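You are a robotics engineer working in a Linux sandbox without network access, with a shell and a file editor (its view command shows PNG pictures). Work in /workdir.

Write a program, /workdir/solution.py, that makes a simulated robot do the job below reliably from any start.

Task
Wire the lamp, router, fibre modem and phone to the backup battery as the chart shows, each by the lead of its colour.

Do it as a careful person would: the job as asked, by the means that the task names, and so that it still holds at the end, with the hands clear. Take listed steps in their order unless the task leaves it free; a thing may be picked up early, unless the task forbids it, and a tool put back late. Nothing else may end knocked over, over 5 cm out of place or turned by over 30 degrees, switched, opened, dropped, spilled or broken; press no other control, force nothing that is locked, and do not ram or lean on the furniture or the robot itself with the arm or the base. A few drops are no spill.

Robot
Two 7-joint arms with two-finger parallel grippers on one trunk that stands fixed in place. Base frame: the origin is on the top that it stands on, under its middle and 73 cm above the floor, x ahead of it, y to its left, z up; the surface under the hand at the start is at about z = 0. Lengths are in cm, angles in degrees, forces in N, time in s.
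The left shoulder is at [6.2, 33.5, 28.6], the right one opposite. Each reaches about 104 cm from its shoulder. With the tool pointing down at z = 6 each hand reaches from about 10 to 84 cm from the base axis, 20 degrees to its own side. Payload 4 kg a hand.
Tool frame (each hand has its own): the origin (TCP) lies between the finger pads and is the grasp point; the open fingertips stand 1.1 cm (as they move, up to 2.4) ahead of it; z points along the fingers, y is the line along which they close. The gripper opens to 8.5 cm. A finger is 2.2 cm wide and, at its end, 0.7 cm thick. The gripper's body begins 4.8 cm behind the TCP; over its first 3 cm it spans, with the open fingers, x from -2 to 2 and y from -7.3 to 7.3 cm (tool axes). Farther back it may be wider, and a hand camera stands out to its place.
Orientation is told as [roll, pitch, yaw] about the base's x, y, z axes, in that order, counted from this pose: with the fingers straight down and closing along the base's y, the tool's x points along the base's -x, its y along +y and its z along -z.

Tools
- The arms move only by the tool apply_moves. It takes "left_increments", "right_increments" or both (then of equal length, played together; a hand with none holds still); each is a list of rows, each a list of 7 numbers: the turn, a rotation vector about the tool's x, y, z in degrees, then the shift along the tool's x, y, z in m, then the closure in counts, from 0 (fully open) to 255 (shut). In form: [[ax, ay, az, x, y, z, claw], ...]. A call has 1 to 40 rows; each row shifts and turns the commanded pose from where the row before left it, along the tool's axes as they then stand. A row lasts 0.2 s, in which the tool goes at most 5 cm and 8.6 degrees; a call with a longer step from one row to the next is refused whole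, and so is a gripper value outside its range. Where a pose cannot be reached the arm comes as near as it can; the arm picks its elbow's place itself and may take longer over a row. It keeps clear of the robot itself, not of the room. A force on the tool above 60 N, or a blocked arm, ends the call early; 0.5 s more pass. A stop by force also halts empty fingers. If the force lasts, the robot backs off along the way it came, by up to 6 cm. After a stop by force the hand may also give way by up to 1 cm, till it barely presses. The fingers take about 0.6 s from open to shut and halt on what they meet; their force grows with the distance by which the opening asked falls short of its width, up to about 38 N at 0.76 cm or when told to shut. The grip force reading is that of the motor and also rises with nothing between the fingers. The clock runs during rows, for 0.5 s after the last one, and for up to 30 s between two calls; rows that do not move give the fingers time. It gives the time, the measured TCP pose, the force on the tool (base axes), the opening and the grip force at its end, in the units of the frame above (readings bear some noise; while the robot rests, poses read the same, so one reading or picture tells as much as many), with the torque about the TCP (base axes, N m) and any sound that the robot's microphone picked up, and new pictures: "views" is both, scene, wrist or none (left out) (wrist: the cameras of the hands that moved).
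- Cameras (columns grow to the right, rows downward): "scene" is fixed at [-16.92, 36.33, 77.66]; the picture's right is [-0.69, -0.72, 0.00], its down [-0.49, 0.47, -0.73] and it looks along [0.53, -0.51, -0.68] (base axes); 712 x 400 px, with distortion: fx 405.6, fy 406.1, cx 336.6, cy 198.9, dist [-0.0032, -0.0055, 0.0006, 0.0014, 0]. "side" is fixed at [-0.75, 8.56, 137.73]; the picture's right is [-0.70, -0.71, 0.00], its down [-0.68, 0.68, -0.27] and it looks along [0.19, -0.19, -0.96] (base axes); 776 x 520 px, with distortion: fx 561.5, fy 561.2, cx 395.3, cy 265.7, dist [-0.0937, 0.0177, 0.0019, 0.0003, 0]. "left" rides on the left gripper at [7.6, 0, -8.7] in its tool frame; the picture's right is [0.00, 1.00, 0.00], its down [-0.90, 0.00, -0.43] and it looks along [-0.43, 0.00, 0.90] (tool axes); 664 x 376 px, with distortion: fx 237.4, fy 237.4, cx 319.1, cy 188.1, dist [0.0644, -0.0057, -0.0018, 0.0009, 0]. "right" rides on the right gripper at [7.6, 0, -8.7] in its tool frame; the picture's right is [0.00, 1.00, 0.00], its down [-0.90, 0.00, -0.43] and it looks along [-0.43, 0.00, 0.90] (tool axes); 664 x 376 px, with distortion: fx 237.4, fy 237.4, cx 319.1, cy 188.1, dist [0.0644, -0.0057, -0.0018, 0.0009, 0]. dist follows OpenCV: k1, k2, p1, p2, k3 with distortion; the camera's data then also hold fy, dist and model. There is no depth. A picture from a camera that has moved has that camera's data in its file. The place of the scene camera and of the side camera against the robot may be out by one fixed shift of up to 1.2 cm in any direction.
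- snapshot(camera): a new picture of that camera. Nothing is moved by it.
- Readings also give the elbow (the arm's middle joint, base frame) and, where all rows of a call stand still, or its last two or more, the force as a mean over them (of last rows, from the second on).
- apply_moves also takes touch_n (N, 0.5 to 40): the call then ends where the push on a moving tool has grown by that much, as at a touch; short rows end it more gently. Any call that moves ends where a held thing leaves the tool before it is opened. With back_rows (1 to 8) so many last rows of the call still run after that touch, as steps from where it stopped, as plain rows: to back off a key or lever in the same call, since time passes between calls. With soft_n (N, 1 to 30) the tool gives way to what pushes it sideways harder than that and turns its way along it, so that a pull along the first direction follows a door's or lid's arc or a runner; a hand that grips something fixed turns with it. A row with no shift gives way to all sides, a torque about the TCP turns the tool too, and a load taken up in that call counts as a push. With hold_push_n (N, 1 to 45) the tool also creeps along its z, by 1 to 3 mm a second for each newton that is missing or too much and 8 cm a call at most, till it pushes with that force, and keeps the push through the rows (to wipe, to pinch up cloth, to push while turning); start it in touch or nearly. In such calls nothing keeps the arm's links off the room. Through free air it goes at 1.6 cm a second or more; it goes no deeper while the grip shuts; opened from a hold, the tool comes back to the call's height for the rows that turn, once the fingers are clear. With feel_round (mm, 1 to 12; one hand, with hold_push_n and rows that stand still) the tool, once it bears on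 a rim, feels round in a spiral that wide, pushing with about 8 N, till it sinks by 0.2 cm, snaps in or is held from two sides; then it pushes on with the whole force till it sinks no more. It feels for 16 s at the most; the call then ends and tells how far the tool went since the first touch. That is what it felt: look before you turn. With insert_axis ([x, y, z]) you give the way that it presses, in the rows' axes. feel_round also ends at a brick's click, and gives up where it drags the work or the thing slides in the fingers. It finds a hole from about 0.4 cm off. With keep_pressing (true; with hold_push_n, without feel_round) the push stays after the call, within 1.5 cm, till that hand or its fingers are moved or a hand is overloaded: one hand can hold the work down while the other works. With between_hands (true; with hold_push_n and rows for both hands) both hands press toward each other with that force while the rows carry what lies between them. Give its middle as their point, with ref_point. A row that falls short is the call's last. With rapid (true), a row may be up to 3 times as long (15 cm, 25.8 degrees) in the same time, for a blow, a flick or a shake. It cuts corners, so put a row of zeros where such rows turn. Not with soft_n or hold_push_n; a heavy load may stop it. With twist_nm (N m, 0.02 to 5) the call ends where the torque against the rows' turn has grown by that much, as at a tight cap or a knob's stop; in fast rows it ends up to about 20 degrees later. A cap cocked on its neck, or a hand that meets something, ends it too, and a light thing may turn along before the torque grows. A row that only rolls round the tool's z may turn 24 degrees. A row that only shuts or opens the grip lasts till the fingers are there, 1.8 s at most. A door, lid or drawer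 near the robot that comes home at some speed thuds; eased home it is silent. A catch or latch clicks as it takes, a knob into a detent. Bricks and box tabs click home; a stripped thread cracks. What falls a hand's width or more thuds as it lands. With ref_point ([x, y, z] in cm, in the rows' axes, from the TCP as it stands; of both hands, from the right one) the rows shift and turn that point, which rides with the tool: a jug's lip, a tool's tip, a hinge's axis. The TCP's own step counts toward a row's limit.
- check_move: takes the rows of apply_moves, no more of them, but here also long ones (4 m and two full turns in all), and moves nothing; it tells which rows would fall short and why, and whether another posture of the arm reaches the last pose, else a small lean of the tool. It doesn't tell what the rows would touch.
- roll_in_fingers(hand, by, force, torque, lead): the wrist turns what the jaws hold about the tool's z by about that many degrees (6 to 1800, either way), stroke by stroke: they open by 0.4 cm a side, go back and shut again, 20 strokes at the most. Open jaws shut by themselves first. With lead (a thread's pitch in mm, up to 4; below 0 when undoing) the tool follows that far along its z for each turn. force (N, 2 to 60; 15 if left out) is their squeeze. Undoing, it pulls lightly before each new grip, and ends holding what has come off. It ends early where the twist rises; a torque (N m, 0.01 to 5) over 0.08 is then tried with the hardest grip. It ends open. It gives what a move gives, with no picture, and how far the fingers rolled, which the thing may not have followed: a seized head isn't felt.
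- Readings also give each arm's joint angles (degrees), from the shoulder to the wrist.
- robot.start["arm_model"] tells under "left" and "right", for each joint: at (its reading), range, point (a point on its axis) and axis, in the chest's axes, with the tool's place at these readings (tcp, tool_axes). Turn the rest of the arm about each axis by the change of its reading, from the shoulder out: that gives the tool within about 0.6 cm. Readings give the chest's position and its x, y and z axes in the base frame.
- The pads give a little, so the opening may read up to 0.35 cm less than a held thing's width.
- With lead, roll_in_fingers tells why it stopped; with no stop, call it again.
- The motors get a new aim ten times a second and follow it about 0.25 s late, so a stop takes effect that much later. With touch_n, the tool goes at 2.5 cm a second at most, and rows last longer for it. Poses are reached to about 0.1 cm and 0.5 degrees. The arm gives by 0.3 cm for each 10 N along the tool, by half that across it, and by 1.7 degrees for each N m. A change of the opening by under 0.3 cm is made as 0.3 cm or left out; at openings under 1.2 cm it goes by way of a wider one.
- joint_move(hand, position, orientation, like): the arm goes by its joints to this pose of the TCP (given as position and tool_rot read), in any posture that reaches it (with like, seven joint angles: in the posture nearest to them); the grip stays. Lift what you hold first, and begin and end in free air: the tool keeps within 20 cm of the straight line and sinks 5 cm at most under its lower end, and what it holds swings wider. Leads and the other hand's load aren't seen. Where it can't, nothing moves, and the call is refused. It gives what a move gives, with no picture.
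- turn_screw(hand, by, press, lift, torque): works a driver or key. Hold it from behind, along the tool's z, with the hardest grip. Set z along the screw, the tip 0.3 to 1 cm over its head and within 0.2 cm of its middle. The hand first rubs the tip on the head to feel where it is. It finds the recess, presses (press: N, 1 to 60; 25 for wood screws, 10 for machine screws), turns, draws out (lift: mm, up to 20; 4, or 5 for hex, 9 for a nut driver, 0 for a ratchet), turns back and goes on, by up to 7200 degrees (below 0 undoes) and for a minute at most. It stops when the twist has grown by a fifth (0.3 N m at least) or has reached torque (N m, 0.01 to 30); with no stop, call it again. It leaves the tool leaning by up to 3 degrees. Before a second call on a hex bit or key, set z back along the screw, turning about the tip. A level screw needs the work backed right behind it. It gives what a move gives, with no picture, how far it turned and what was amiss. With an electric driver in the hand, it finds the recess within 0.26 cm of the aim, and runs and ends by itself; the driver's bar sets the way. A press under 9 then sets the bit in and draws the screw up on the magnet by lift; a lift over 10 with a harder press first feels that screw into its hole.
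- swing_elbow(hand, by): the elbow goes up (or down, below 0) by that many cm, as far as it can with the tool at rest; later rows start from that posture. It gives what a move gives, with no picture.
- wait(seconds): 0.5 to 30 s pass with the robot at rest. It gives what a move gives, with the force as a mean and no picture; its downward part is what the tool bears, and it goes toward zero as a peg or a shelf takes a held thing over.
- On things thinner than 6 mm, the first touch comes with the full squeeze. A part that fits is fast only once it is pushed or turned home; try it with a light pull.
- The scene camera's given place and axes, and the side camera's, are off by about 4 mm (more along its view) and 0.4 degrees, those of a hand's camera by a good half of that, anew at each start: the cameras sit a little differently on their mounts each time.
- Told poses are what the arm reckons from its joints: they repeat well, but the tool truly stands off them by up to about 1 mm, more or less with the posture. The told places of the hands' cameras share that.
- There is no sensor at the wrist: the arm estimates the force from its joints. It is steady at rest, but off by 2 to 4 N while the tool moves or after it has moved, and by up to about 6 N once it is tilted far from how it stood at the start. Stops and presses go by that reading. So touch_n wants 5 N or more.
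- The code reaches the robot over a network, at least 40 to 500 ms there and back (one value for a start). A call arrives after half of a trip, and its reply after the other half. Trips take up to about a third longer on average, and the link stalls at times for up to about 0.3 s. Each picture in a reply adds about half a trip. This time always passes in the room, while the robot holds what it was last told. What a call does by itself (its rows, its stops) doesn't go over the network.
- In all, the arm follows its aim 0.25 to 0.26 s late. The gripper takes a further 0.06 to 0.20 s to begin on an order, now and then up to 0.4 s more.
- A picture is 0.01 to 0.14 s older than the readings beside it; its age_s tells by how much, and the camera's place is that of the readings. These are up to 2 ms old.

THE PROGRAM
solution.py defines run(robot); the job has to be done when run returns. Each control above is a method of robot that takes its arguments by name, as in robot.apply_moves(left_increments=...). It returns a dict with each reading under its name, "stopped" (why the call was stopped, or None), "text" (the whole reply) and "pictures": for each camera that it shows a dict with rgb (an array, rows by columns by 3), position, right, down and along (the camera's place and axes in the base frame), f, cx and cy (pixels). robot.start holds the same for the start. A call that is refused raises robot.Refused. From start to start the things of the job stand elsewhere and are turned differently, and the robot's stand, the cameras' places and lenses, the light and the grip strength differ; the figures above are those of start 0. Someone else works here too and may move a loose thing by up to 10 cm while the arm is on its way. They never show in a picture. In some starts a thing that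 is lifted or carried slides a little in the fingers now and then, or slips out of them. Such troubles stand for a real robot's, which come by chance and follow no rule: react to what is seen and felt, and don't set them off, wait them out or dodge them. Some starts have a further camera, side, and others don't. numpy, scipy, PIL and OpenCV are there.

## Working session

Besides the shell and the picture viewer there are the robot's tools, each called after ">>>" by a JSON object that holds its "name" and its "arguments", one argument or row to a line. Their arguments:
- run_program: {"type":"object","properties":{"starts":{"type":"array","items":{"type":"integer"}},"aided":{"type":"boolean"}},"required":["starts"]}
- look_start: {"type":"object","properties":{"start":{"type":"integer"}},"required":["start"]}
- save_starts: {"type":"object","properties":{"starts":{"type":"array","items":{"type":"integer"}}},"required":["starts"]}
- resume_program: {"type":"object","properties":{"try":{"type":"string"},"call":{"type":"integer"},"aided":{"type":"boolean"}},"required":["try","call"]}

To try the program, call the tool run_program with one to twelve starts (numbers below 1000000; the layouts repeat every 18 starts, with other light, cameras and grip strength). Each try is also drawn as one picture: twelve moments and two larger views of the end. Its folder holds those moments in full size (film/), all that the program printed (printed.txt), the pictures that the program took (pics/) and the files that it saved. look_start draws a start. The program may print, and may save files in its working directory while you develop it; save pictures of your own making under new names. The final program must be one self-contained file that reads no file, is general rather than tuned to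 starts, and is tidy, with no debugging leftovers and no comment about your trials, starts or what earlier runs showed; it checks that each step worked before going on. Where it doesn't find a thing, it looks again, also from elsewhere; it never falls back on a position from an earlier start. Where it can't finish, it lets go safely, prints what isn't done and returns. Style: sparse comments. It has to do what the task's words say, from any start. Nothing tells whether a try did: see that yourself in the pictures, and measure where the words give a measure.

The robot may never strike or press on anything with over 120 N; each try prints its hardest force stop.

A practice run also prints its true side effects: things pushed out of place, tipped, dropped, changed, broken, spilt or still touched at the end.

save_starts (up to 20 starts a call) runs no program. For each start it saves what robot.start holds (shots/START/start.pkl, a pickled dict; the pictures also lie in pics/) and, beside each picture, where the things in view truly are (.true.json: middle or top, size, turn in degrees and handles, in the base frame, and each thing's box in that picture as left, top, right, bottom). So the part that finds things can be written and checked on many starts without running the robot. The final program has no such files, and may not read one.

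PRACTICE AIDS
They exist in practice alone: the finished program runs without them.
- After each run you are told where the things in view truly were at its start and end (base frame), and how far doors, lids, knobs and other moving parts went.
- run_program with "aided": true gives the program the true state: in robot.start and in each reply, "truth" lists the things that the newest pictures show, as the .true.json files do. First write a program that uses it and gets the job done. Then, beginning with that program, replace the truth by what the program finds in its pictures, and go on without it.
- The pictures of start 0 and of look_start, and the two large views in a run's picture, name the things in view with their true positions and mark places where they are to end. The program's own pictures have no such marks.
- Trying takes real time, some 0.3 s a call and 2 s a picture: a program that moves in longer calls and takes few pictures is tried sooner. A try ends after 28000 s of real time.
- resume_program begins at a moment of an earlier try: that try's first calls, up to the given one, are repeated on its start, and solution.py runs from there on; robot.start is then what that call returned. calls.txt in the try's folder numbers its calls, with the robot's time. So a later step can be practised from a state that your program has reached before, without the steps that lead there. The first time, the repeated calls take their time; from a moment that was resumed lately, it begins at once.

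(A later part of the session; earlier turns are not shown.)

>>> {"name": "run_program", "arguments": {
  "starts": [200,201,202,203,204,205,206,207,208,209,210,211]
}}

```text
start 200: the program ran to its end; ended at 1042 s after 395 calls; force stops 0; side effects: none; picture: runs/043_start200/film.png
truly, at the start (base frame, cm): yellow lead middle [27.0, -26.1, 0.3]; yellow plug middle [31.8, -10.1, 0.8], turned -5.0 degrees; yellow plug middle [36.5, -12.3, 0.8], turned -7.0 degrees; red lead middle [21.3, 16.8, 0.3]; red plug middle [19.0, 0.2, 0.8], turned 93.0 degrees; red plug middle [24.2, 0.3, 0.8], turned 90.0 degrees; blue lead middle [38.4, 25.3, 0.3]; blue plug middle [36.7, 9.8, 0.8], turned 85.0 degrees; blue plug middle [41.8, 8.6, 0.8], turned 89.0 degrees; green lead middle [20.3, -41.7, 0.3]; green plug middle [21.5, -25.0, 0.8], turned 49.0 degrees; green plug middle [26.6, -26.2, 0.8], turned 92.0 degrees
truly, at the end (base frame, cm): yellow lead middle [36.7, 3.5, 2.4]; yellow plug middle [45.0, 29.5, 3.5], turned 23.0 degrees; yellow plug middle [45.0, -15.0, 3.5], turned 4.0 degrees; red lead middle [29.2, 5.4, 1.3]; red plug middle [45.0, -5.0, 3.5], turned -116.0 degrees; red plug middle [45.0, 14.0, 3.5], turned -135.0 degrees; blue lead middle [34.3, -12.9, 2.3]; blue plug middle [44.9, -28.5, 3.6], turned -41.0 degrees; blue plug middle [45.0, 0.0, 3.5], turned 115.0 degrees; green lead middle [36.4, -23.3, 2.2]; green plug middle [45.0, -10.0, 3.5], turned 130.0 degrees; green plug middle [45.0, -43.5, 3.5], turned -29.0 degrees
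All four leads are plugged in.

start 201: the program ran to its end; ended at 871 s after 365 calls; force stops 0; side effects: none; picture: runs/043_start201/film.png
truly, at the start (base frame, cm): yellow lead middle [33.0, -29.0, 0.3]; yellow plug middle [36.6, -12.6, 0.8], turned 159.0 degrees; yellow plug middle [41.4, -14.6, 0.8], turned 65.0 degrees; red lead middle [22.7, 27.1, 0.3]; red plug middle [26.0, 10.7, 0.8], turned 112.0 degrees; red plug middle [30.9, 12.5, 0.8], turned 109.0 degrees; blue lead middle [36.6, 12.6, 0.3]; blue plug middle [28.3, -0.8, 0.8], turned 60.0 degrees; blue plug middle [32.4, -4.0, 0.8], turned 63.0 degrees; green lead middle [27.0, -40.6, 0.4]; green plug middle [20.9, -24.6, 0.8], turned 94.0 degrees; green plug middle [25.6, -24.5, 0.8], turned -78.0 degrees
truly, at the end (base frame, cm): yellow lead middle [33.8, 7.0, 1.3]; yellow plug middle [45.0, 29.5, 3.5], turned -2.0 degrees; yellow plug middle [45.0, -15.0, 3.5], turned 58.0 degrees; red lead middle [29.3, 6.0, 1.1]; red plug middle [45.0, -5.0, 3.5], turned -174.0 degrees; red plug middle [45.0, 14.0, 3.5], turned -175.0 degrees; blue lead middle [30.2, -14.7, 1.2]; blue plug middle [45.0, -28.5, 3.5], turned 162.0 degrees; blue plug middle [45.0, 0.0, 3.5], turned 135.0 degrees; green lead middle [30.9, -26.9, 1.2]; green plug middle [45.0, -10.0, 3.5], turned 8.0 degrees; green plug middle [45.0, -43.5, 3.5], turned -19.0 degrees
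All four leads are plugged in.

start 202: the program ran to its end; ended at 1392 s after 512 calls; force stops 0; side effects: none; picture: runs/043_start202/film.png
truly, at the start (base frame, cm): yellow lead middle [35.9, -32.9, 0.3]; yellow plug middle [30.5, -17.1, 0.8], turned 127.0 degrees; yellow plug middle [35.6, -16.2, 0.8], turned 92.0 degrees; red lead middle [27.1, 22.4, 0.3]; red plug middle [19.9, 7.4, 0.8], turned 79.0 degrees; red plug middle [24.9, 5.9, 0.8], turned 75.0 degrees; blue lead middle [21.6, 9.2, 0.4]; blue plug middle [27.6, -6.2, 0.8], turned 144.0 degrees; blue plug middle [32.1, -3.5, 0.8], turned 108.0 degrees; green lead middle [17.9, -46.1, 0.3]; green plug middle [19.3, -29.4, 0.8], turned 53.0 degrees; green plug middle [24.3, -30.6, 0.8], turned 73.0 degrees
truly, at the end (base frame, cm): yellow lead middle [28.8, 2.0, 1.5]; yellow plug middle [40.0, 24.5, 3.5], turned 40.0 degrees; yellow plug middle [40.0, -20.0, 3.5], turned 46.0 degrees; red lead middle [24.8, 0.5, 1.0]; red plug middle [40.0, -10.0, 3.5], turned -167.0 degrees; red plug middle [40.0, 9.0, 3.5], turned 175.0 degrees; blue lead middle [33.0, -10.5, 2.2]; blue plug middle [40.0, -33.5, 3.5], turned -90.0 degrees; blue plug middle [40.0, -5.0, 3.5], turned 165.0 degrees; green lead middle [26.0, -31.9, 1.0]; green plug middle [39.9, -15.0, 3.4], turned 7.0 degrees; green plug middle [40.0, -48.5, 3.5], turned -44.0 degrees
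All four leads are plugged in.

start 203: the program ran to its end; ended at 872 s after 368 calls; force stops 0; side effects: none; picture: runs/043_start203/film.png
truly, at the start (base frame, cm): yellow lead middle [31.8, -27.1, 0.4]; yellow plug middle [33.1, -10.6, 0.8], turned -102.0 degrees; yellow plug middle [38.3, -11.6, 0.8], turned -76.0 degrees; red lead middle [25.4, 19.9, 0.5]; red plug middle [19.6, 4.3, 0.8], turned 45.0 degrees; red plug middle [24.7, 3.1, 0.8], turned -100.0 degrees; blue lead middle [26.7, 19.8, 0.3]; blue plug middle [29.1, 2.4, 0.8], turned 102.0 degrees; blue plug middle [34.1, 5.9, 0.8], turned 123.0 degrees; green lead middle [33.2, -25.0, 0.4]; green plug middle [21.5, -13.2, 0.8], turned 154.0 degrees; green plug middle [25.6, -10.0, 0.8], turned 146.0 degrees
truly, at the end (base frame, cm): yellow lead middle [41.0, 2.6, 3.5]; yellow plug middle [45.0, 29.5, 3.5], turned 90.0 degrees; yellow plug middle [45.0, -15.0, 3.5], turned -4.0 degrees; red lead middle [29.5, 4.0, 1.2]; red plug middle [45.0, -5.0, 3.5], turned -174.0 degrees; red plug middle [45.0, 14.0, 3.5], turned -152.0 degrees; blue lead middle [35.4, -6.6, 1.9]; blue plug middle [45.0, -28.5, 3.5], turned -107.0 degrees; blue plug middle [45.0, 0.0, 3.5], turned -174.0 degrees; green lead middle [39.1, -22.5, 2.3]; green plug middle [45.0, -10.0, 3.5], turned -90.0 degrees; green plug middle [45.0, -43.5, 3.5], turned 90.0 degrees
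All four leads are plugged in.

start 204: the program ran to its end; ended at 1180 s after 423 calls; force stops 0; side effects: none; picture: runs/043_start204/film.png
truly, at the start (base frame, cm): yellow lead middle [31.5, -44.4, 0.3]; yellow plug middle [26.6, -28.5, 0.8], turned 126.0 degrees; yellow plug middle [31.7, -27.7, 0.8], turned 91.0 degrees; red lead middle [8.2, 14.5, 0.3]; red plug middle [14.3, -1.0, 0.8], turned 122.0 degrees; red plug middle [18.8, 1.6, 0.8], turned 119.0 degrees; blue lead middle [32.0, 8.7, 0.3]; blue plug middle [25.9, -5.8, 0.8], turned 70.0 degrees; blue plug middle [30.5, -8.3, 0.8], turned 73.0 degrees; green lead middle [17.5, -36.2, 0.3]; green plug middle [12.3, -20.4, 0.8], turned 76.0 degrees; green plug middle [17.4, -19.5, 0.8], turned 96.0 degrees
truly, at the end (base frame, cm): yellow lead middle [29.9, -0.1, 1.7]; yellow plug middle [40.0, 24.5, 3.5], turned 3.0 degrees; yellow plug middle [40.0, -20.0, 3.5], turned 19.0 degrees; red lead middle [24.2, 0.5, 1.2]; red plug middle [40.0, -10.0, 3.5], turned -90.0 degrees; red plug middle [40.0, 9.0, 3.5], turned 142.0 degrees; blue lead middle [27.4, -15.1, 1.4]; blue plug middle [40.0, -33.5, 3.5], turned 140.0 degrees; blue plug middle [40.0, -5.0, 3.5], turned -180.0 degrees; green lead middle [29.9, -33.3, 2.2]; green plug middle [40.0, -15.0, 3.5], turned 159.0 degrees; green plug middle [40.0, -48.5, 3.5], turned 23.0 degrees
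All four leads are plugged in.

start 205: the program ran to its end; ended at 902 s after 354 calls; force stops 0; side effects: none; picture: runs/043_start205/film.png
truly, at the start (base frame, cm): yellow lead middle [38.3, -34.5, 0.3]; yellow plug middle [33.1, -18.7, 0.8], turned 135.0 degrees; yellow plug middle [38.3, -17.8, 0.8], turned 91.0 degrees; red lead middle [11.7, 4.8, 0.3]; red plug middle [20.1, -9.7, 0.8], turned 131.0 degrees; red plug middle [24.1, -6.4, 0.8], turned 128.0 degrees; blue lead middle [36.9, 17.2, 0.3]; blue plug middle [30.7, 1.7, 0.8], turned 100.0 degrees; blue plug middle [35.8, 0.5, 0.8], turned 95.0 degrees; green lead middle [29.4, -22.1, 0.3]; green plug middle [33.0, -7.6, 0.8], turned 78.0 degrees; green plug middle [38.2, -7.8, 0.8], turned 62.0 degrees
truly, at the end (base frame, cm): yellow lead middle [35.2, 5.0, 1.9]; yellow plug middle [45.0, 29.5, 3.5], turned -1.0 degrees; yellow plug middle [45.0, -15.0, 3.5], turned -9.0 degrees; red lead middle [29.2, 5.6, 1.2]; red plug middle [45.0, -5.0, 3.5], turned 141.0 degrees; red plug middle [45.0, 14.0, 3.5], turned 177.0 degrees; blue lead middle [32.8, -10.3, 1.5]; blue plug middle [45.0, -28.5, 3.5], turned -131.0 degrees; blue plug middle [45.0, 0.0, 3.5], turned -170.0 degrees; green lead middle [31.8, -25.2, 1.2]; green plug middle [45.0, -10.0, 3.5], turned -129.0 degrees; green plug middle [45.0, -43.5, 3.5], turned -5.0 degrees
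All four leads are plugged in.

start 206: the program ran to its end; ended at 1142 s after 442 calls; force stops 0; side effects: none; picture: runs/043_start206/film.png
truly, at the start (base frame, cm): yellow lead middle [27.2, -35.5, 0.3]; yellow plug middle [31.3, -19.4, 0.8], turned 103.0 degrees; yellow plug middle [36.1, -21.4, 0.8], turned 70.0 degrees; red lead middle [11.0, 13.2, 0.3]; red plug middle [17.3, -2.2, 0.8], turned 123.0 degrees; red plug middle [21.7, 0.4, 0.8], turned 120.0 degrees; blue lead middle [30.4, 11.7, 0.3]; blue plug middle [26.8, -4.6, 0.8], turned 109.0 degrees; blue plug middle [32.0, -4.9, 0.8], turned 104.0 degrees; green lead middle [27.1, -46.8, 0.4]; green plug middle [18.1, -32.9, 0.8], turned -64.0 degrees; green plug middle [22.7, -30.7, 0.8], turned -72.0 degrees
truly, at the end (base frame, cm): yellow lead middle [29.3, -0.1, 1.8]; yellow plug middle [40.0, 24.5, 3.5], turned 5.0 degrees; yellow plug middle [40.0, -20.0, 3.5], turned 15.0 degrees; red lead middle [24.2, 0.6, 1.0]; red plug middle [40.0, -10.0, 3.5], turned 148.0 degrees; red plug middle [40.0, 9.0, 3.5], turned -165.0 degrees; blue lead middle [27.7, -15.0, 1.6]; blue plug middle [40.0, -33.5, 3.5], turned 164.0 degrees; blue plug middle [40.0, -5.0, 3.5], turned -133.0 degrees; green lead middle [33.1, -34.9, 1.5]; green plug middle [40.0, -15.0, 3.5], turned -90.0 degrees; green plug middle [39.9, -48.5, 3.6], turned 168.0 degrees
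All four leads are plugged in.

start 207: the program ran to its end; ended at 1482 s after 600 calls; force stops 0; side effects: none; picture: runs/043_start207/film.png
truly, at the start (base frame, cm): yellow lead middle [27.6, -37.8, 0.3]; yellow plug middle [32.6, -20.9, 0.8], turned 47.0 degrees; yellow plug middle [36.6, -25.5, 0.8], turned -171.0 degrees; red lead middle [34.5, 5.2, 0.3]; red plug middle [36.4, -6.2, 0.8], turned 41.0 degrees; red plug middle [40.6, -9.2, 0.8], turned 66.0 degrees; blue lead middle [39.4, 21.9, 0.3]; blue plug middle [35.8, 7.0, 0.8], turned 59.0 degrees; blue plug middle [40.5, 4.8, 0.8], turned 81.0 degrees; green lead middle [24.9, -38.1, 0.5]; green plug middle [23.1, -21.5, 0.8], turned 52.0 degrees; green plug middle [28.3, -21.9, 0.8], turned -88.0 degrees
truly, at the end (base frame, cm): yellow lead middle [35.8, 3.9, 1.4]; yellow plug middle [45.0, 29.5, 3.5], turned 5.0 degrees; yellow plug middle [45.0, -15.0, 3.5], turned -3.0 degrees; red lead middle [32.9, -1.8, 1.9]; red plug middle [45.0, -5.0, 3.5], turned -128.0 degrees; red plug middle [45.0, 14.0, 3.5], turned 98.0 degrees; blue lead middle [34.5, -12.9, 1.7]; blue plug middle [45.0, -28.5, 3.5], turned 163.0 degrees; blue plug middle [45.0, 0.0, 3.5], turned 137.0 degrees; green lead middle [31.1, -27.0, 1.2]; green plug middle [45.0, -10.0, 3.5], turned 67.0 degrees; green plug middle [45.0, -43.5, 3.5], turned -31.0 degrees
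All four leads are plugged in.

start 208: the program ran to its end; ended at 899 s after 362 calls; force stops 0; side effects: none; picture: runs/043_start208/film.png
truly, at the start (base frame, cm): yellow lead middle [30.7, -25.9, 0.3]; yellow plug middle [32.5, -9.3, 0.8], turned 69.0 degrees; yellow plug middle [37.5, -10.7, 0.8], turned 82.0 degrees; red lead middle [20.1, 16.0, 0.3]; red plug middle [24.5, -0.1, 0.8], turned 116.0 degrees; red plug middle [29.2, 2.0, 0.8], turned 113.0 degrees; blue lead middle [39.1, 16.3, 0.3]; blue plug middle [34.6, 1.6, 0.8], turned 70.0 degrees; blue plug middle [39.2, -0.8, 0.8], turned 77.0 degrees; green lead middle [19.1, -40.9, 0.3]; green plug middle [24.3, -25.0, 0.8], turned 45.0 degrees; green plug middle [28.9, -27.4, 0.8], turned -116.0 degrees
truly, at the end (base frame, cm): yellow lead middle [33.8, 6.8, 1.3]; yellow plug middle [45.0, 29.5, 3.5], turned 26.0 degrees; yellow plug middle [45.0, -15.0, 3.5], turned 19.0 degrees; red lead middle [29.2, 5.6, 1.2]; red plug middle [45.0, -5.0, 3.5], turned -124.0 degrees; red plug middle [45.0, 14.0, 3.5], turned -143.0 degrees; blue lead middle [38.8, -11.7, 1.7]; blue plug middle [45.0, -28.5, 3.5], turned -139.0 degrees; blue plug middle [45.0, 0.0, 3.5], turned 154.0 degrees; green lead middle [40.3, -19.5, 3.5]; green plug middle [45.0, -10.0, 3.5], turned -76.0 degrees; green plug middle [45.0, -43.5, 3.5], turned -90.0 degrees
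All four leads are plugged in.

start 209: the program ran to its end; ended at 894 s after 360 calls; force stops 0; side effects: none; picture: runs/043_start209/film.png
truly, at the start (base frame, cm): yellow lead middle [34.4, -25.0, 0.3]; yellow plug middle [28.8, -8.9, 0.8], turned 109.0 degrees; yellow plug middle [34.0, -9.5, 0.8], turned 77.0 degrees; red lead middle [31.8, 27.2, 0.3]; red plug middle [25.0, 12.0, 0.8], turned 73.0 degrees; red plug middle [30.0, 10.6, 0.8], turned -51.0 degrees; blue lead middle [32.4, 15.4, 0.7]; blue plug middle [35.2, -0.6, 0.8], turned -133.0 degrees; blue plug middle [40.1, 0.9, 0.8], turned 163.0 degrees; green lead middle [27.3, -40.5, 0.3]; green plug middle [26.4, -23.9, 0.8], turned 61.0 degrees; green plug middle [31.6, -24.4, 0.8], turned 55.0 degrees
truly, at the end (base frame, cm): yellow lead middle [34.1, 6.7, 1.3]; yellow plug middle [45.0, 29.5, 3.5], turned 17.0 degrees; yellow plug middle [45.0, -15.0, 3.5], turned 37.0 degrees; red lead middle [29.6, 5.0, 1.2]; red plug middle [45.0, -5.0, 3.5], turned -135.0 degrees; red plug middle [45.0, 14.0, 3.5], turned 159.0 degrees; blue lead middle [37.9, -5.4, 2.4]; blue plug middle [45.0, -28.5, 3.5], turned -91.0 degrees; blue plug middle [45.0, 0.0, 3.5], turned 119.0 degrees; green lead middle [30.9, -26.9, 1.1]; green plug middle [45.0, -10.0, 3.5], turned 47.0 degrees; green plug middle [45.0, -43.5, 3.5], turned 9.0 degrees
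All four leads are plugged in.

start 210: the program ran to its end; ended at 990 s after 382 calls; force stops 0; side effects: none; picture: runs/043_start210/film.png
truly, at the start (base frame, cm): yellow lead middle [30.1, -21.2, 0.3]; yellow plug middle [29.9, -4.1, 0.8], turned 81.0 degrees; yellow plug middle [34.4, -6.7, 0.8], turned 50.0 degrees; red lead middle [21.3, 18.5, 0.3]; red plug middle [21.7, 1.8, 0.8], turned 102.0 degrees; red plug middle [26.8, 2.7, 0.8], turned 99.0 degrees; blue lead middle [32.0, 17.9, 0.3]; blue plug middle [36.4, 1.8, 0.8], turned 137.0 degrees; blue plug middle [41.2, 4.0, 0.8], turned 132.0 degrees; green lead middle [17.5, -39.5, 0.3]; green plug middle [20.5, -23.1, 0.8], turned 47.0 degrees; green plug middle [25.4, -24.8, 0.8], turned 67.0 degrees
truly, at the end (base frame, cm): yellow lead middle [33.8, 6.8, 1.4]; yellow plug middle [45.0, 29.5, 3.5], turned 14.0 degrees; yellow plug middle [45.0, -15.0, 3.5], turned 35.0 degrees; red lead middle [29.2, 5.8, 1.1]; red plug middle [45.0, -5.0, 3.5], turned -115.0 degrees; red plug middle [45.0, 14.0, 3.5], turned 150.0 degrees; blue lead middle [34.1, -15.1, 2.8]; blue plug middle [45.0, -28.5, 3.5], turned 11.0 degrees; blue plug middle [45.0, 0.0, 3.5], turned -133.0 degrees; green lead middle [30.9, -26.6, 1.2]; green plug middle [45.0, -10.0, 3.5], turned -50.0 degrees; green plug middle [44.9, -43.5, 3.5], turned 168.0 degrees
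All four leads are plugged in.

start 211: the program ran to its end; ended at 1098 s after 408 calls; force stops 0; side effects: none; picture: runs/043_start211/film.png
truly, at the start (base frame, cm): yellow lead middle [33.8, -28.1, 0.4]; yellow plug middle [32.8, -11.5, 0.8], turned 165.0 degrees; yellow plug middle [37.9, -12.0, 0.8], turned 89.0 degrees; red lead middle [14.8, 10.1, 0.3]; red plug middle [20.0, -5.8, 0.8], turned 119.0 degrees; red plug middle [24.6, -3.4, 0.8], turned 116.0 degrees; blue lead middle [25.8, 23.4, 0.3]; blue plug middle [32.5, 8.1, 0.8], turned 145.0 degrees; blue plug middle [36.8, 10.9, 0.8], turned 140.0 degrees; green lead middle [30.0, -31.6, 0.4]; green plug middle [21.5, -16.8, 0.8], turned 137.0 degrees; green plug middle [25.1, -16.3, 0.8], turned -118.0 degrees
truly, at the end (base frame, cm): yellow lead middle [31.8, 3.2, 2.4]; yellow plug middle [40.0, 29.5, 3.5], turned -24.0 degrees; yellow plug middle [40.0, -15.0, 3.5], turned 69.0 degrees; red lead middle [24.2, 5.4, 1.2]; red plug middle [40.0, -5.0, 3.5], turned -172.0 degrees; red plug middle [40.0, 14.0, 3.5], turned 172.0 degrees; blue lead middle [29.5, -12.9, 1.9]; blue plug middle [40.0, -28.5, 3.5], turned 160.0 degrees; blue plug middle [40.0, 0.0, 3.5], turned -163.0 degrees; green lead middle [33.4, -23.7, 2.3]; green plug middle [40.0, -10.0, 3.5], turned -172.0 degrees; green plug middle [40.0, -43.5, 3.5], turned 15.0 degrees
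All four leads are plugged in.
```

>>> {"name": "run_program", "arguments": {
  "starts": [212,213,214,215,216,217]
}}

```text
start 212: the program ran to its end; ended at 1408 s after 537 calls; force stops 0; side effects: none; picture: runs/044_start212/film.png
truly, at the start (base frame, cm): yellow lead middle [28.4, -43.1, 0.3]; yellow plug middle [27.2, -26.5, 0.8], turned 113.0 degrees; yellow plug middle [32.4, -26.9, 0.8], turned 77.0 degrees; red lead middle [30.6, 3.9, 0.4]; red plug middle [19.5, -8.6, 0.8], turned -118.0 degrees; red plug middle [24.1, -11.4, 0.8], turned -126.0 degrees; blue lead middle [27.2, -0.3, 0.3]; blue plug middle [32.6, -16.1, 0.8], turned 114.0 degrees; blue plug middle [37.2, -13.6, 0.8], turned 98.0 degrees; green lead middle [15.1, -43.8, 0.3]; green plug middle [16.1, -27.1, 0.8], turned 54.0 degrees; green plug middle [21.2, -28.2, 0.8], turned 74.0 degrees
truly, at the end (base frame, cm): yellow lead middle [28.7, 1.6, 1.3]; yellow plug middle [40.0, 24.5, 3.5], turned 59.0 degrees; yellow plug middle [40.0, -20.0, 3.5], turned 91.0 degrees; red lead middle [24.5, 0.7, 1.2]; red plug middle [40.0, -10.0, 3.5], turned -127.0 degrees; red plug middle [40.0, 9.0, 3.5], turned -149.0 degrees; blue lead middle [25.7, -16.7, 1.5]; blue plug middle [40.0, -33.5, 3.5], turned -159.0 degrees; blue plug middle [40.0, -5.0, 3.5], turned 117.0 degrees; green lead middle [27.9, -33.8, 2.7]; green plug middle [40.0, -15.0, 3.5], turned 2.0 degrees; green plug middle [40.0, -48.5, 3.5], turned -16.0 degrees
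All four leads are plugged in.

start 213: the program ran to its end; ended at 860 s after 354 calls; force stops 0; side effects: none; picture: runs/044_start213/film.png
truly, at the start (base frame, cm): yellow lead middle [40.3, -25.8, 0.3]; yellow plug middle [37.0, -9.4, 0.8], turned 120.0 degrees; yellow plug middle [42.2, -9.2, 0.8], turned 85.0 degrees; red lead middle [20.9, 9.9, 0.3]; red plug middle [23.2, -6.7, 0.8], turned 109.0 degrees; red plug middle [28.1, -5.2, 0.8], turned 106.0 degrees; blue lead middle [35.5, 17.4, 0.3]; blue plug middle [28.7, 2.1, 0.8], turned 97.0 degrees; blue plug middle [33.7, 0.8, 0.8], turned 92.0 degrees; green lead middle [20.1, -35.9, 0.3]; green plug middle [20.8, -19.2, 0.8], turned 56.0 degrees; green plug middle [25.9, -20.2, 0.8], turned 75.0 degrees
truly, at the end (base frame, cm): yellow lead middle [34.3, 5.4, 1.6]; yellow plug middle [45.0, 29.5, 3.5], turned 27.0 degrees; yellow plug middle [45.0, -15.0, 3.5], turned 16.0 degrees; red lead middle [29.2, 5.6, 1.2]; red plug middle [45.0, -5.0, 3.5], turned 149.0 degrees; red plug middle [45.0, 14.0, 3.5], turned -162.0 degrees; blue lead middle [32.9, -9.2, 1.5]; blue plug middle [45.0, -28.5, 3.5], turned -111.0 degrees; blue plug middle [45.0, 0.0, 3.5], turned 166.0 degrees; green lead middle [30.9, -27.0, 1.2]; green plug middle [45.0, -10.0, 3.5], turned -9.0 degrees; green plug middle [45.0, -43.5, 3.5], turned -48.0 degrees
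All four leads are plugged in.

start 214: the program ran to its end; ended at 932 s after 386 calls; force stops 0; side effects: none; picture: runs/044_start214/film.png
truly, at the start (base frame, cm): yellow lead middle [39.6, -22.9, 0.3]; yellow plug middle [34.6, -7.0, 0.8], turned 126.0 degrees; yellow plug middle [39.7, -6.2, 0.8], turned 91.0 degrees; red lead middle [20.3, 14.2, 0.3]; red plug middle [21.9, -2.4, 0.8], turned 106.0 degrees; red plug middle [26.9, -1.1, 0.8], turned 103.0 degrees; blue lead middle [37.6, 21.5, 0.3]; blue plug middle [33.3, 5.4, 0.8], turned 106.0 degrees; blue plug middle [38.5, 4.8, 0.8], turned 101.0 degrees; green lead middle [27.9, -25.4, 0.3]; green plug middle [17.1, -12.7, 0.8], turned 98.0 degrees; green plug middle [21.6, -10.0, 0.8], turned 118.0 degrees
truly, at the end (base frame, cm): yellow lead middle [33.9, 5.9, 1.8]; yellow plug middle [45.0, 29.5, 3.5], turned -10.0 degrees; yellow plug middle [45.0, -15.0, 3.5], turned 42.0 degrees; red lead middle [29.3, 6.0, 1.1]; red plug middle [45.0, -5.0, 3.5], turned 146.0 degrees; red plug middle [45.0, 14.0, 3.5], turned -171.0 degrees; blue lead middle [33.0, -9.5, 1.7]; blue plug middle [45.0, -28.5, 3.5], turned 147.0 degrees; blue plug middle [45.0, 0.0, 3.5], turned 178.0 degrees; green lead middle [33.6, -29.1, 2.1]; green plug middle [45.0, -10.0, 3.5], turned -148.0 degrees; green plug middle [45.0, -43.5, 3.5], turned 9.0 degrees
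All four leads are plugged in.

start 215: the program ran to its end; ended at 1035 s after 400 calls; force stops 0; side effects: none; picture: runs/044_start215/film.png
truly, at the start (base frame, cm): yellow lead middle [39.1, -40.8, 0.3]; yellow plug middle [33.5, -26.4, 0.8], turned 143.0 degrees; yellow plug middle [37.9, -23.7, 0.8], turned 110.0 degrees; red lead middle [31.5, 9.3, 0.3]; red plug middle [23.5, -6.3, 0.8], turned 100.0 degrees; red plug middle [29.0, -6.3, 0.8], turned -138.0 degrees; blue lead middle [39.7, 17.5, 0.3]; blue plug middle [34.8, 2.6, 0.8], turned -103.0 degrees; blue plug middle [38.6, -0.1, 0.8], turned 81.0 degrees; green lead middle [24.9, -35.7, 0.3]; green plug middle [19.2, -20.0, 0.8], turned 77.0 degrees; green plug middle [24.3, -19.0, 0.8], turned 97.0 degrees
truly, at the end (base frame, cm): yellow lead middle [33.7, 7.1, 1.3]; yellow plug middle [45.0, 29.5, 3.5], turned 12.0 degrees; yellow plug middle [45.0, -15.0, 3.5], turned -52.0 degrees; red lead middle [34.8, -3.2, 1.7]; red plug middle [45.0, -5.0, 3.5], turned -68.0 degrees; red plug middle [45.0, 14.0, 3.5], turned 107.0 degrees; blue lead middle [35.2, -7.2, 1.7]; blue plug middle [45.0, -28.5, 3.5], turned 68.0 degrees; blue plug middle [45.0, 0.0, 3.5], turned 93.0 degrees; green lead middle [31.1, -27.2, 1.1]; green plug middle [45.0, -10.0, 3.5], turned -15.0 degrees; green plug middle [45.0, -43.5, 3.5], turned -10.0 degrees
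All four leads are plugged in.

start 216: the program ran to its end; ended at 981 s after 423 calls; force stops 0; side effects: none; picture: runs/044_start216/film.png
truly, at the start (base frame, cm): yellow lead middle [24.5, -41.9, 0.4]; yellow plug middle [30.6, -25.7, 0.8], turned -118.0 degrees; yellow plug middle [34.7, -29.6, 0.8], turned -106.0 degrees; red lead middle [29.3, 6.4, 0.3]; red plug middle [27.3, -10.1, 0.8], turned 94.0 degrees; red plug middle [32.5, -10.0, 0.8], turned 84.0 degrees; blue lead middle [35.7, 12.7, 0.3]; blue plug middle [31.0, -2.9, 0.8], turned -147.0 degrees; blue plug middle [36.1, -3.9, 0.8], turned 68.0 degrees; green lead middle [24.2, -33.9, 0.3]; green plug middle [14.6, -20.1, 0.8], turned 146.0 degrees; green plug middle [19.3, -18.0, 0.8], turned 171.0 degrees
truly, at the end (base frame, cm): yellow lead middle [34.2, -1.4, 2.8]; yellow plug middle [40.0, 24.5, 3.5], turned 30.0 degrees; yellow plug middle [40.0, -20.0, 3.5], turned 6.0 degrees; red lead middle [25.2, -0.9, 1.2]; red plug middle [40.0, -10.0, 3.5], turned -134.0 degrees; red plug middle [40.0, 9.0, 3.5], turned 120.0 degrees; blue lead middle [27.9, -13.3, 1.3]; blue plug middle [40.0, -33.5, 3.5], turned 138.0 degrees; blue plug middle [40.0, -5.0, 3.5], turned 173.0 degrees; green lead middle [32.6, -28.1, 2.0]; green plug middle [40.0, -15.0, 3.5], turned -19.0 degrees; green plug middle [40.0, -48.5, 3.5], turned 26.0 degrees
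All four leads are plugged in.

start 217: the program ran to its end; ended at 989 s after 426 calls; force stops 0; side effects: none; picture: runs/044_start217/film.png
truly, at the start (base frame, cm): yellow lead middle [26.5, -38.5, 0.4]; yellow plug middle [31.0, -21.8, 0.8], turned -108.0 degrees; yellow plug middle [35.1, -25.0, 0.8], turned -97.0 degrees; red lead middle [26.9, 13.4, 0.3]; red plug middle [19.1, -1.2, 0.8], turned 132.0 degrees; red plug middle [23.9, -3.1, 0.8], turned 84.0 degrees; blue lead middle [30.6, 27.0, 0.4]; blue plug middle [31.3, 10.5, 0.8], turned -67.0 degrees; blue plug middle [36.4, 11.2, 0.8], turned 106.0 degrees; green lead middle [25.7, -35.3, 0.4]; green plug middle [20.6, -19.6, 0.8], turned 146.0 degrees; green plug middle [25.8, -18.6, 0.8], turned 152.0 degrees
truly, at the end (base frame, cm): yellow lead middle [29.4, 6.6, 1.5]; yellow plug middle [40.0, 29.5, 3.5], turned -2.0 degrees; yellow plug middle [40.0, -15.0, 3.5], turned -59.0 degrees; red lead middle [25.2, 5.8, 1.2]; red plug middle [40.0, -5.0, 3.5], turned -131.0 degrees; red plug middle [40.0, 14.0, 3.5], turned 116.0 degrees; blue lead middle [29.0, -13.6, 2.3]; blue plug middle [40.0, -28.5, 3.5], turned -164.0 degrees; blue plug middle [40.0, 0.0, 3.5], turned 97.0 degrees; green lead middle [26.0, -26.9, 1.3]; green plug middle [40.0, -10.0, 3.5], turned -24.0 degrees; green plug middle [40.0, -43.5, 3.5], turned -25.0 degrees
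All four leads are plugged in.
```

```bash
cd /workdir && md5sum solution.py && ls runs/043_start207 && head -5 runs/043_start207/calls.txt | cut -c1-250 && cat runs/043_start207/printed.txt
```

```text
ef96f885a8aeeb32ce21bdcb69aca4dc  solution.py
calls.txt
film
film.png
pics
printed.txt
solution.py
1 5.0 s joint_move
2 7.3 s apply_moves
3 7.5 s snapshot
4 9.3 s apply_moves
5 9.4 s snapshot
All four leads are plugged in.
```

```bash
cd /workdir && md5sum solution.py dev/final_043.py runs/043_start200/solution.py runs/044_start217/solution.py; cat runs/04[34]_start*/printed.txt | sort | uniq -c; cat runs/04[34]_start*/calls.txt | cut -d' ' -f4- | sort | uniq -c | sort -rn | head; ls runs/044_start212/pics | head -4; for d in runs/042_start*; do echo -n "$d slips: "; grep -cE 'SETBACK.*(left the tool|slid in the fingers)' $d/log.txt; done
```

```text
ef96f885a8aeeb32ce21bdcb69aca4dc  solution.py
ef96f885a8aeeb32ce21bdcb69aca4dc  dev/final_043.py
ef96f885a8aeeb32ce21bdcb69aca4dc  runs/043_start200/solution.py
ef96f885a8aeeb32ce21bdcb69aca4dc  runs/044_start217/solution.py
     18 All four leads are plugged in.
   5427 apply_moves
   1767 snapshot
    303 joint_move
000_left.json
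000_left.png
000_right.json
000_right.png
runs/042_start108 slips: 0
runs/042_start180 slips: 0
runs/042_start181 slips: 0
runs/042_start182 slips: 0
runs/042_start183 slips: 0
runs/042_start184 slips: 1
runs/042_start185 slips: 0
runs/042_start186 slips: 0
runs/042_start189 slips: 0
runs/042_start193 slips: 0
runs/042_start194 slips: 2
runs/042_start99 slips: 0
```

View /workdir/runs/044_start212/film.png

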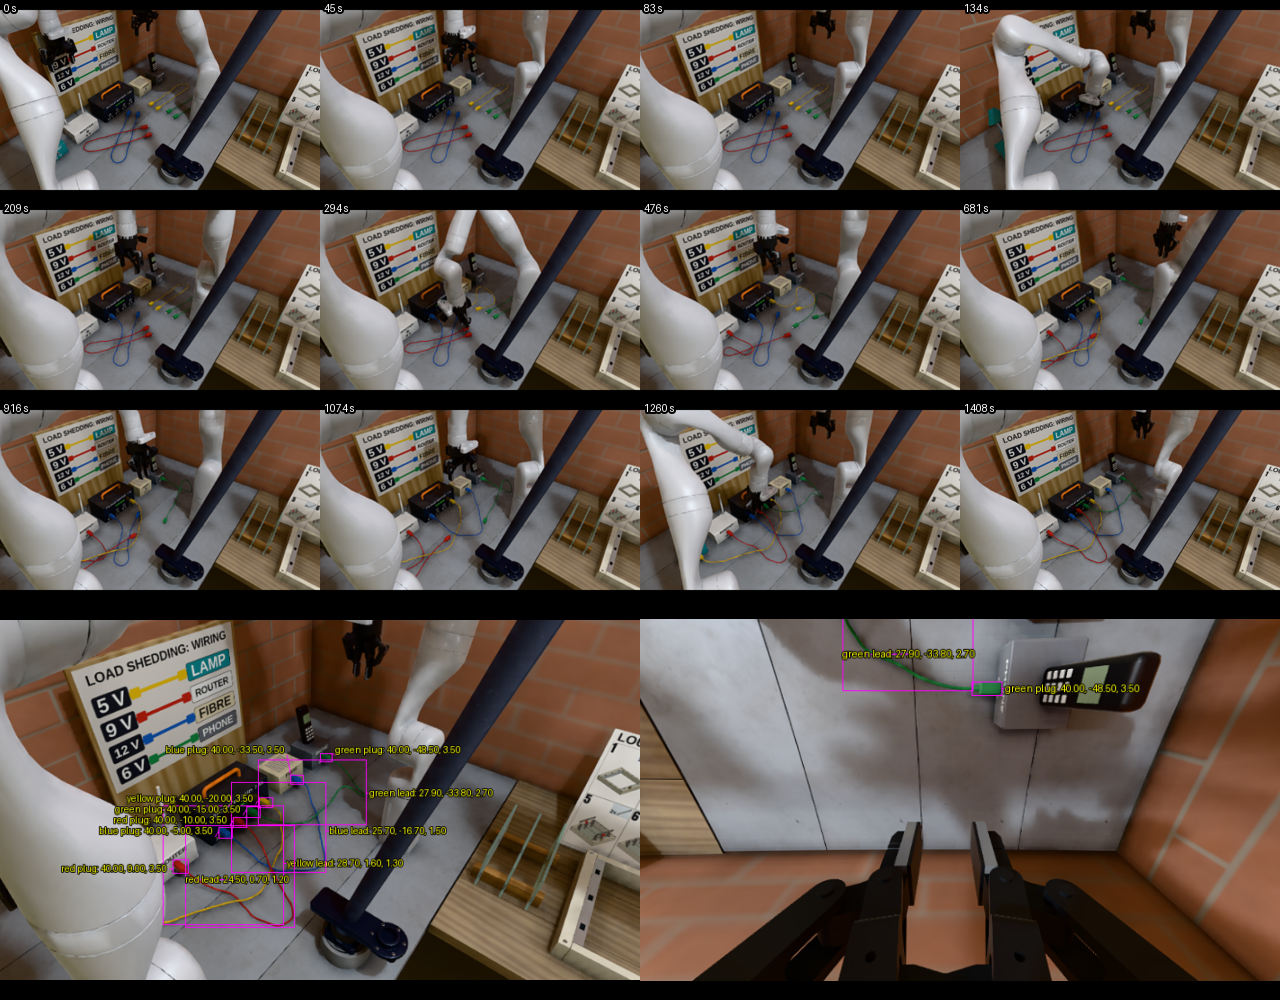

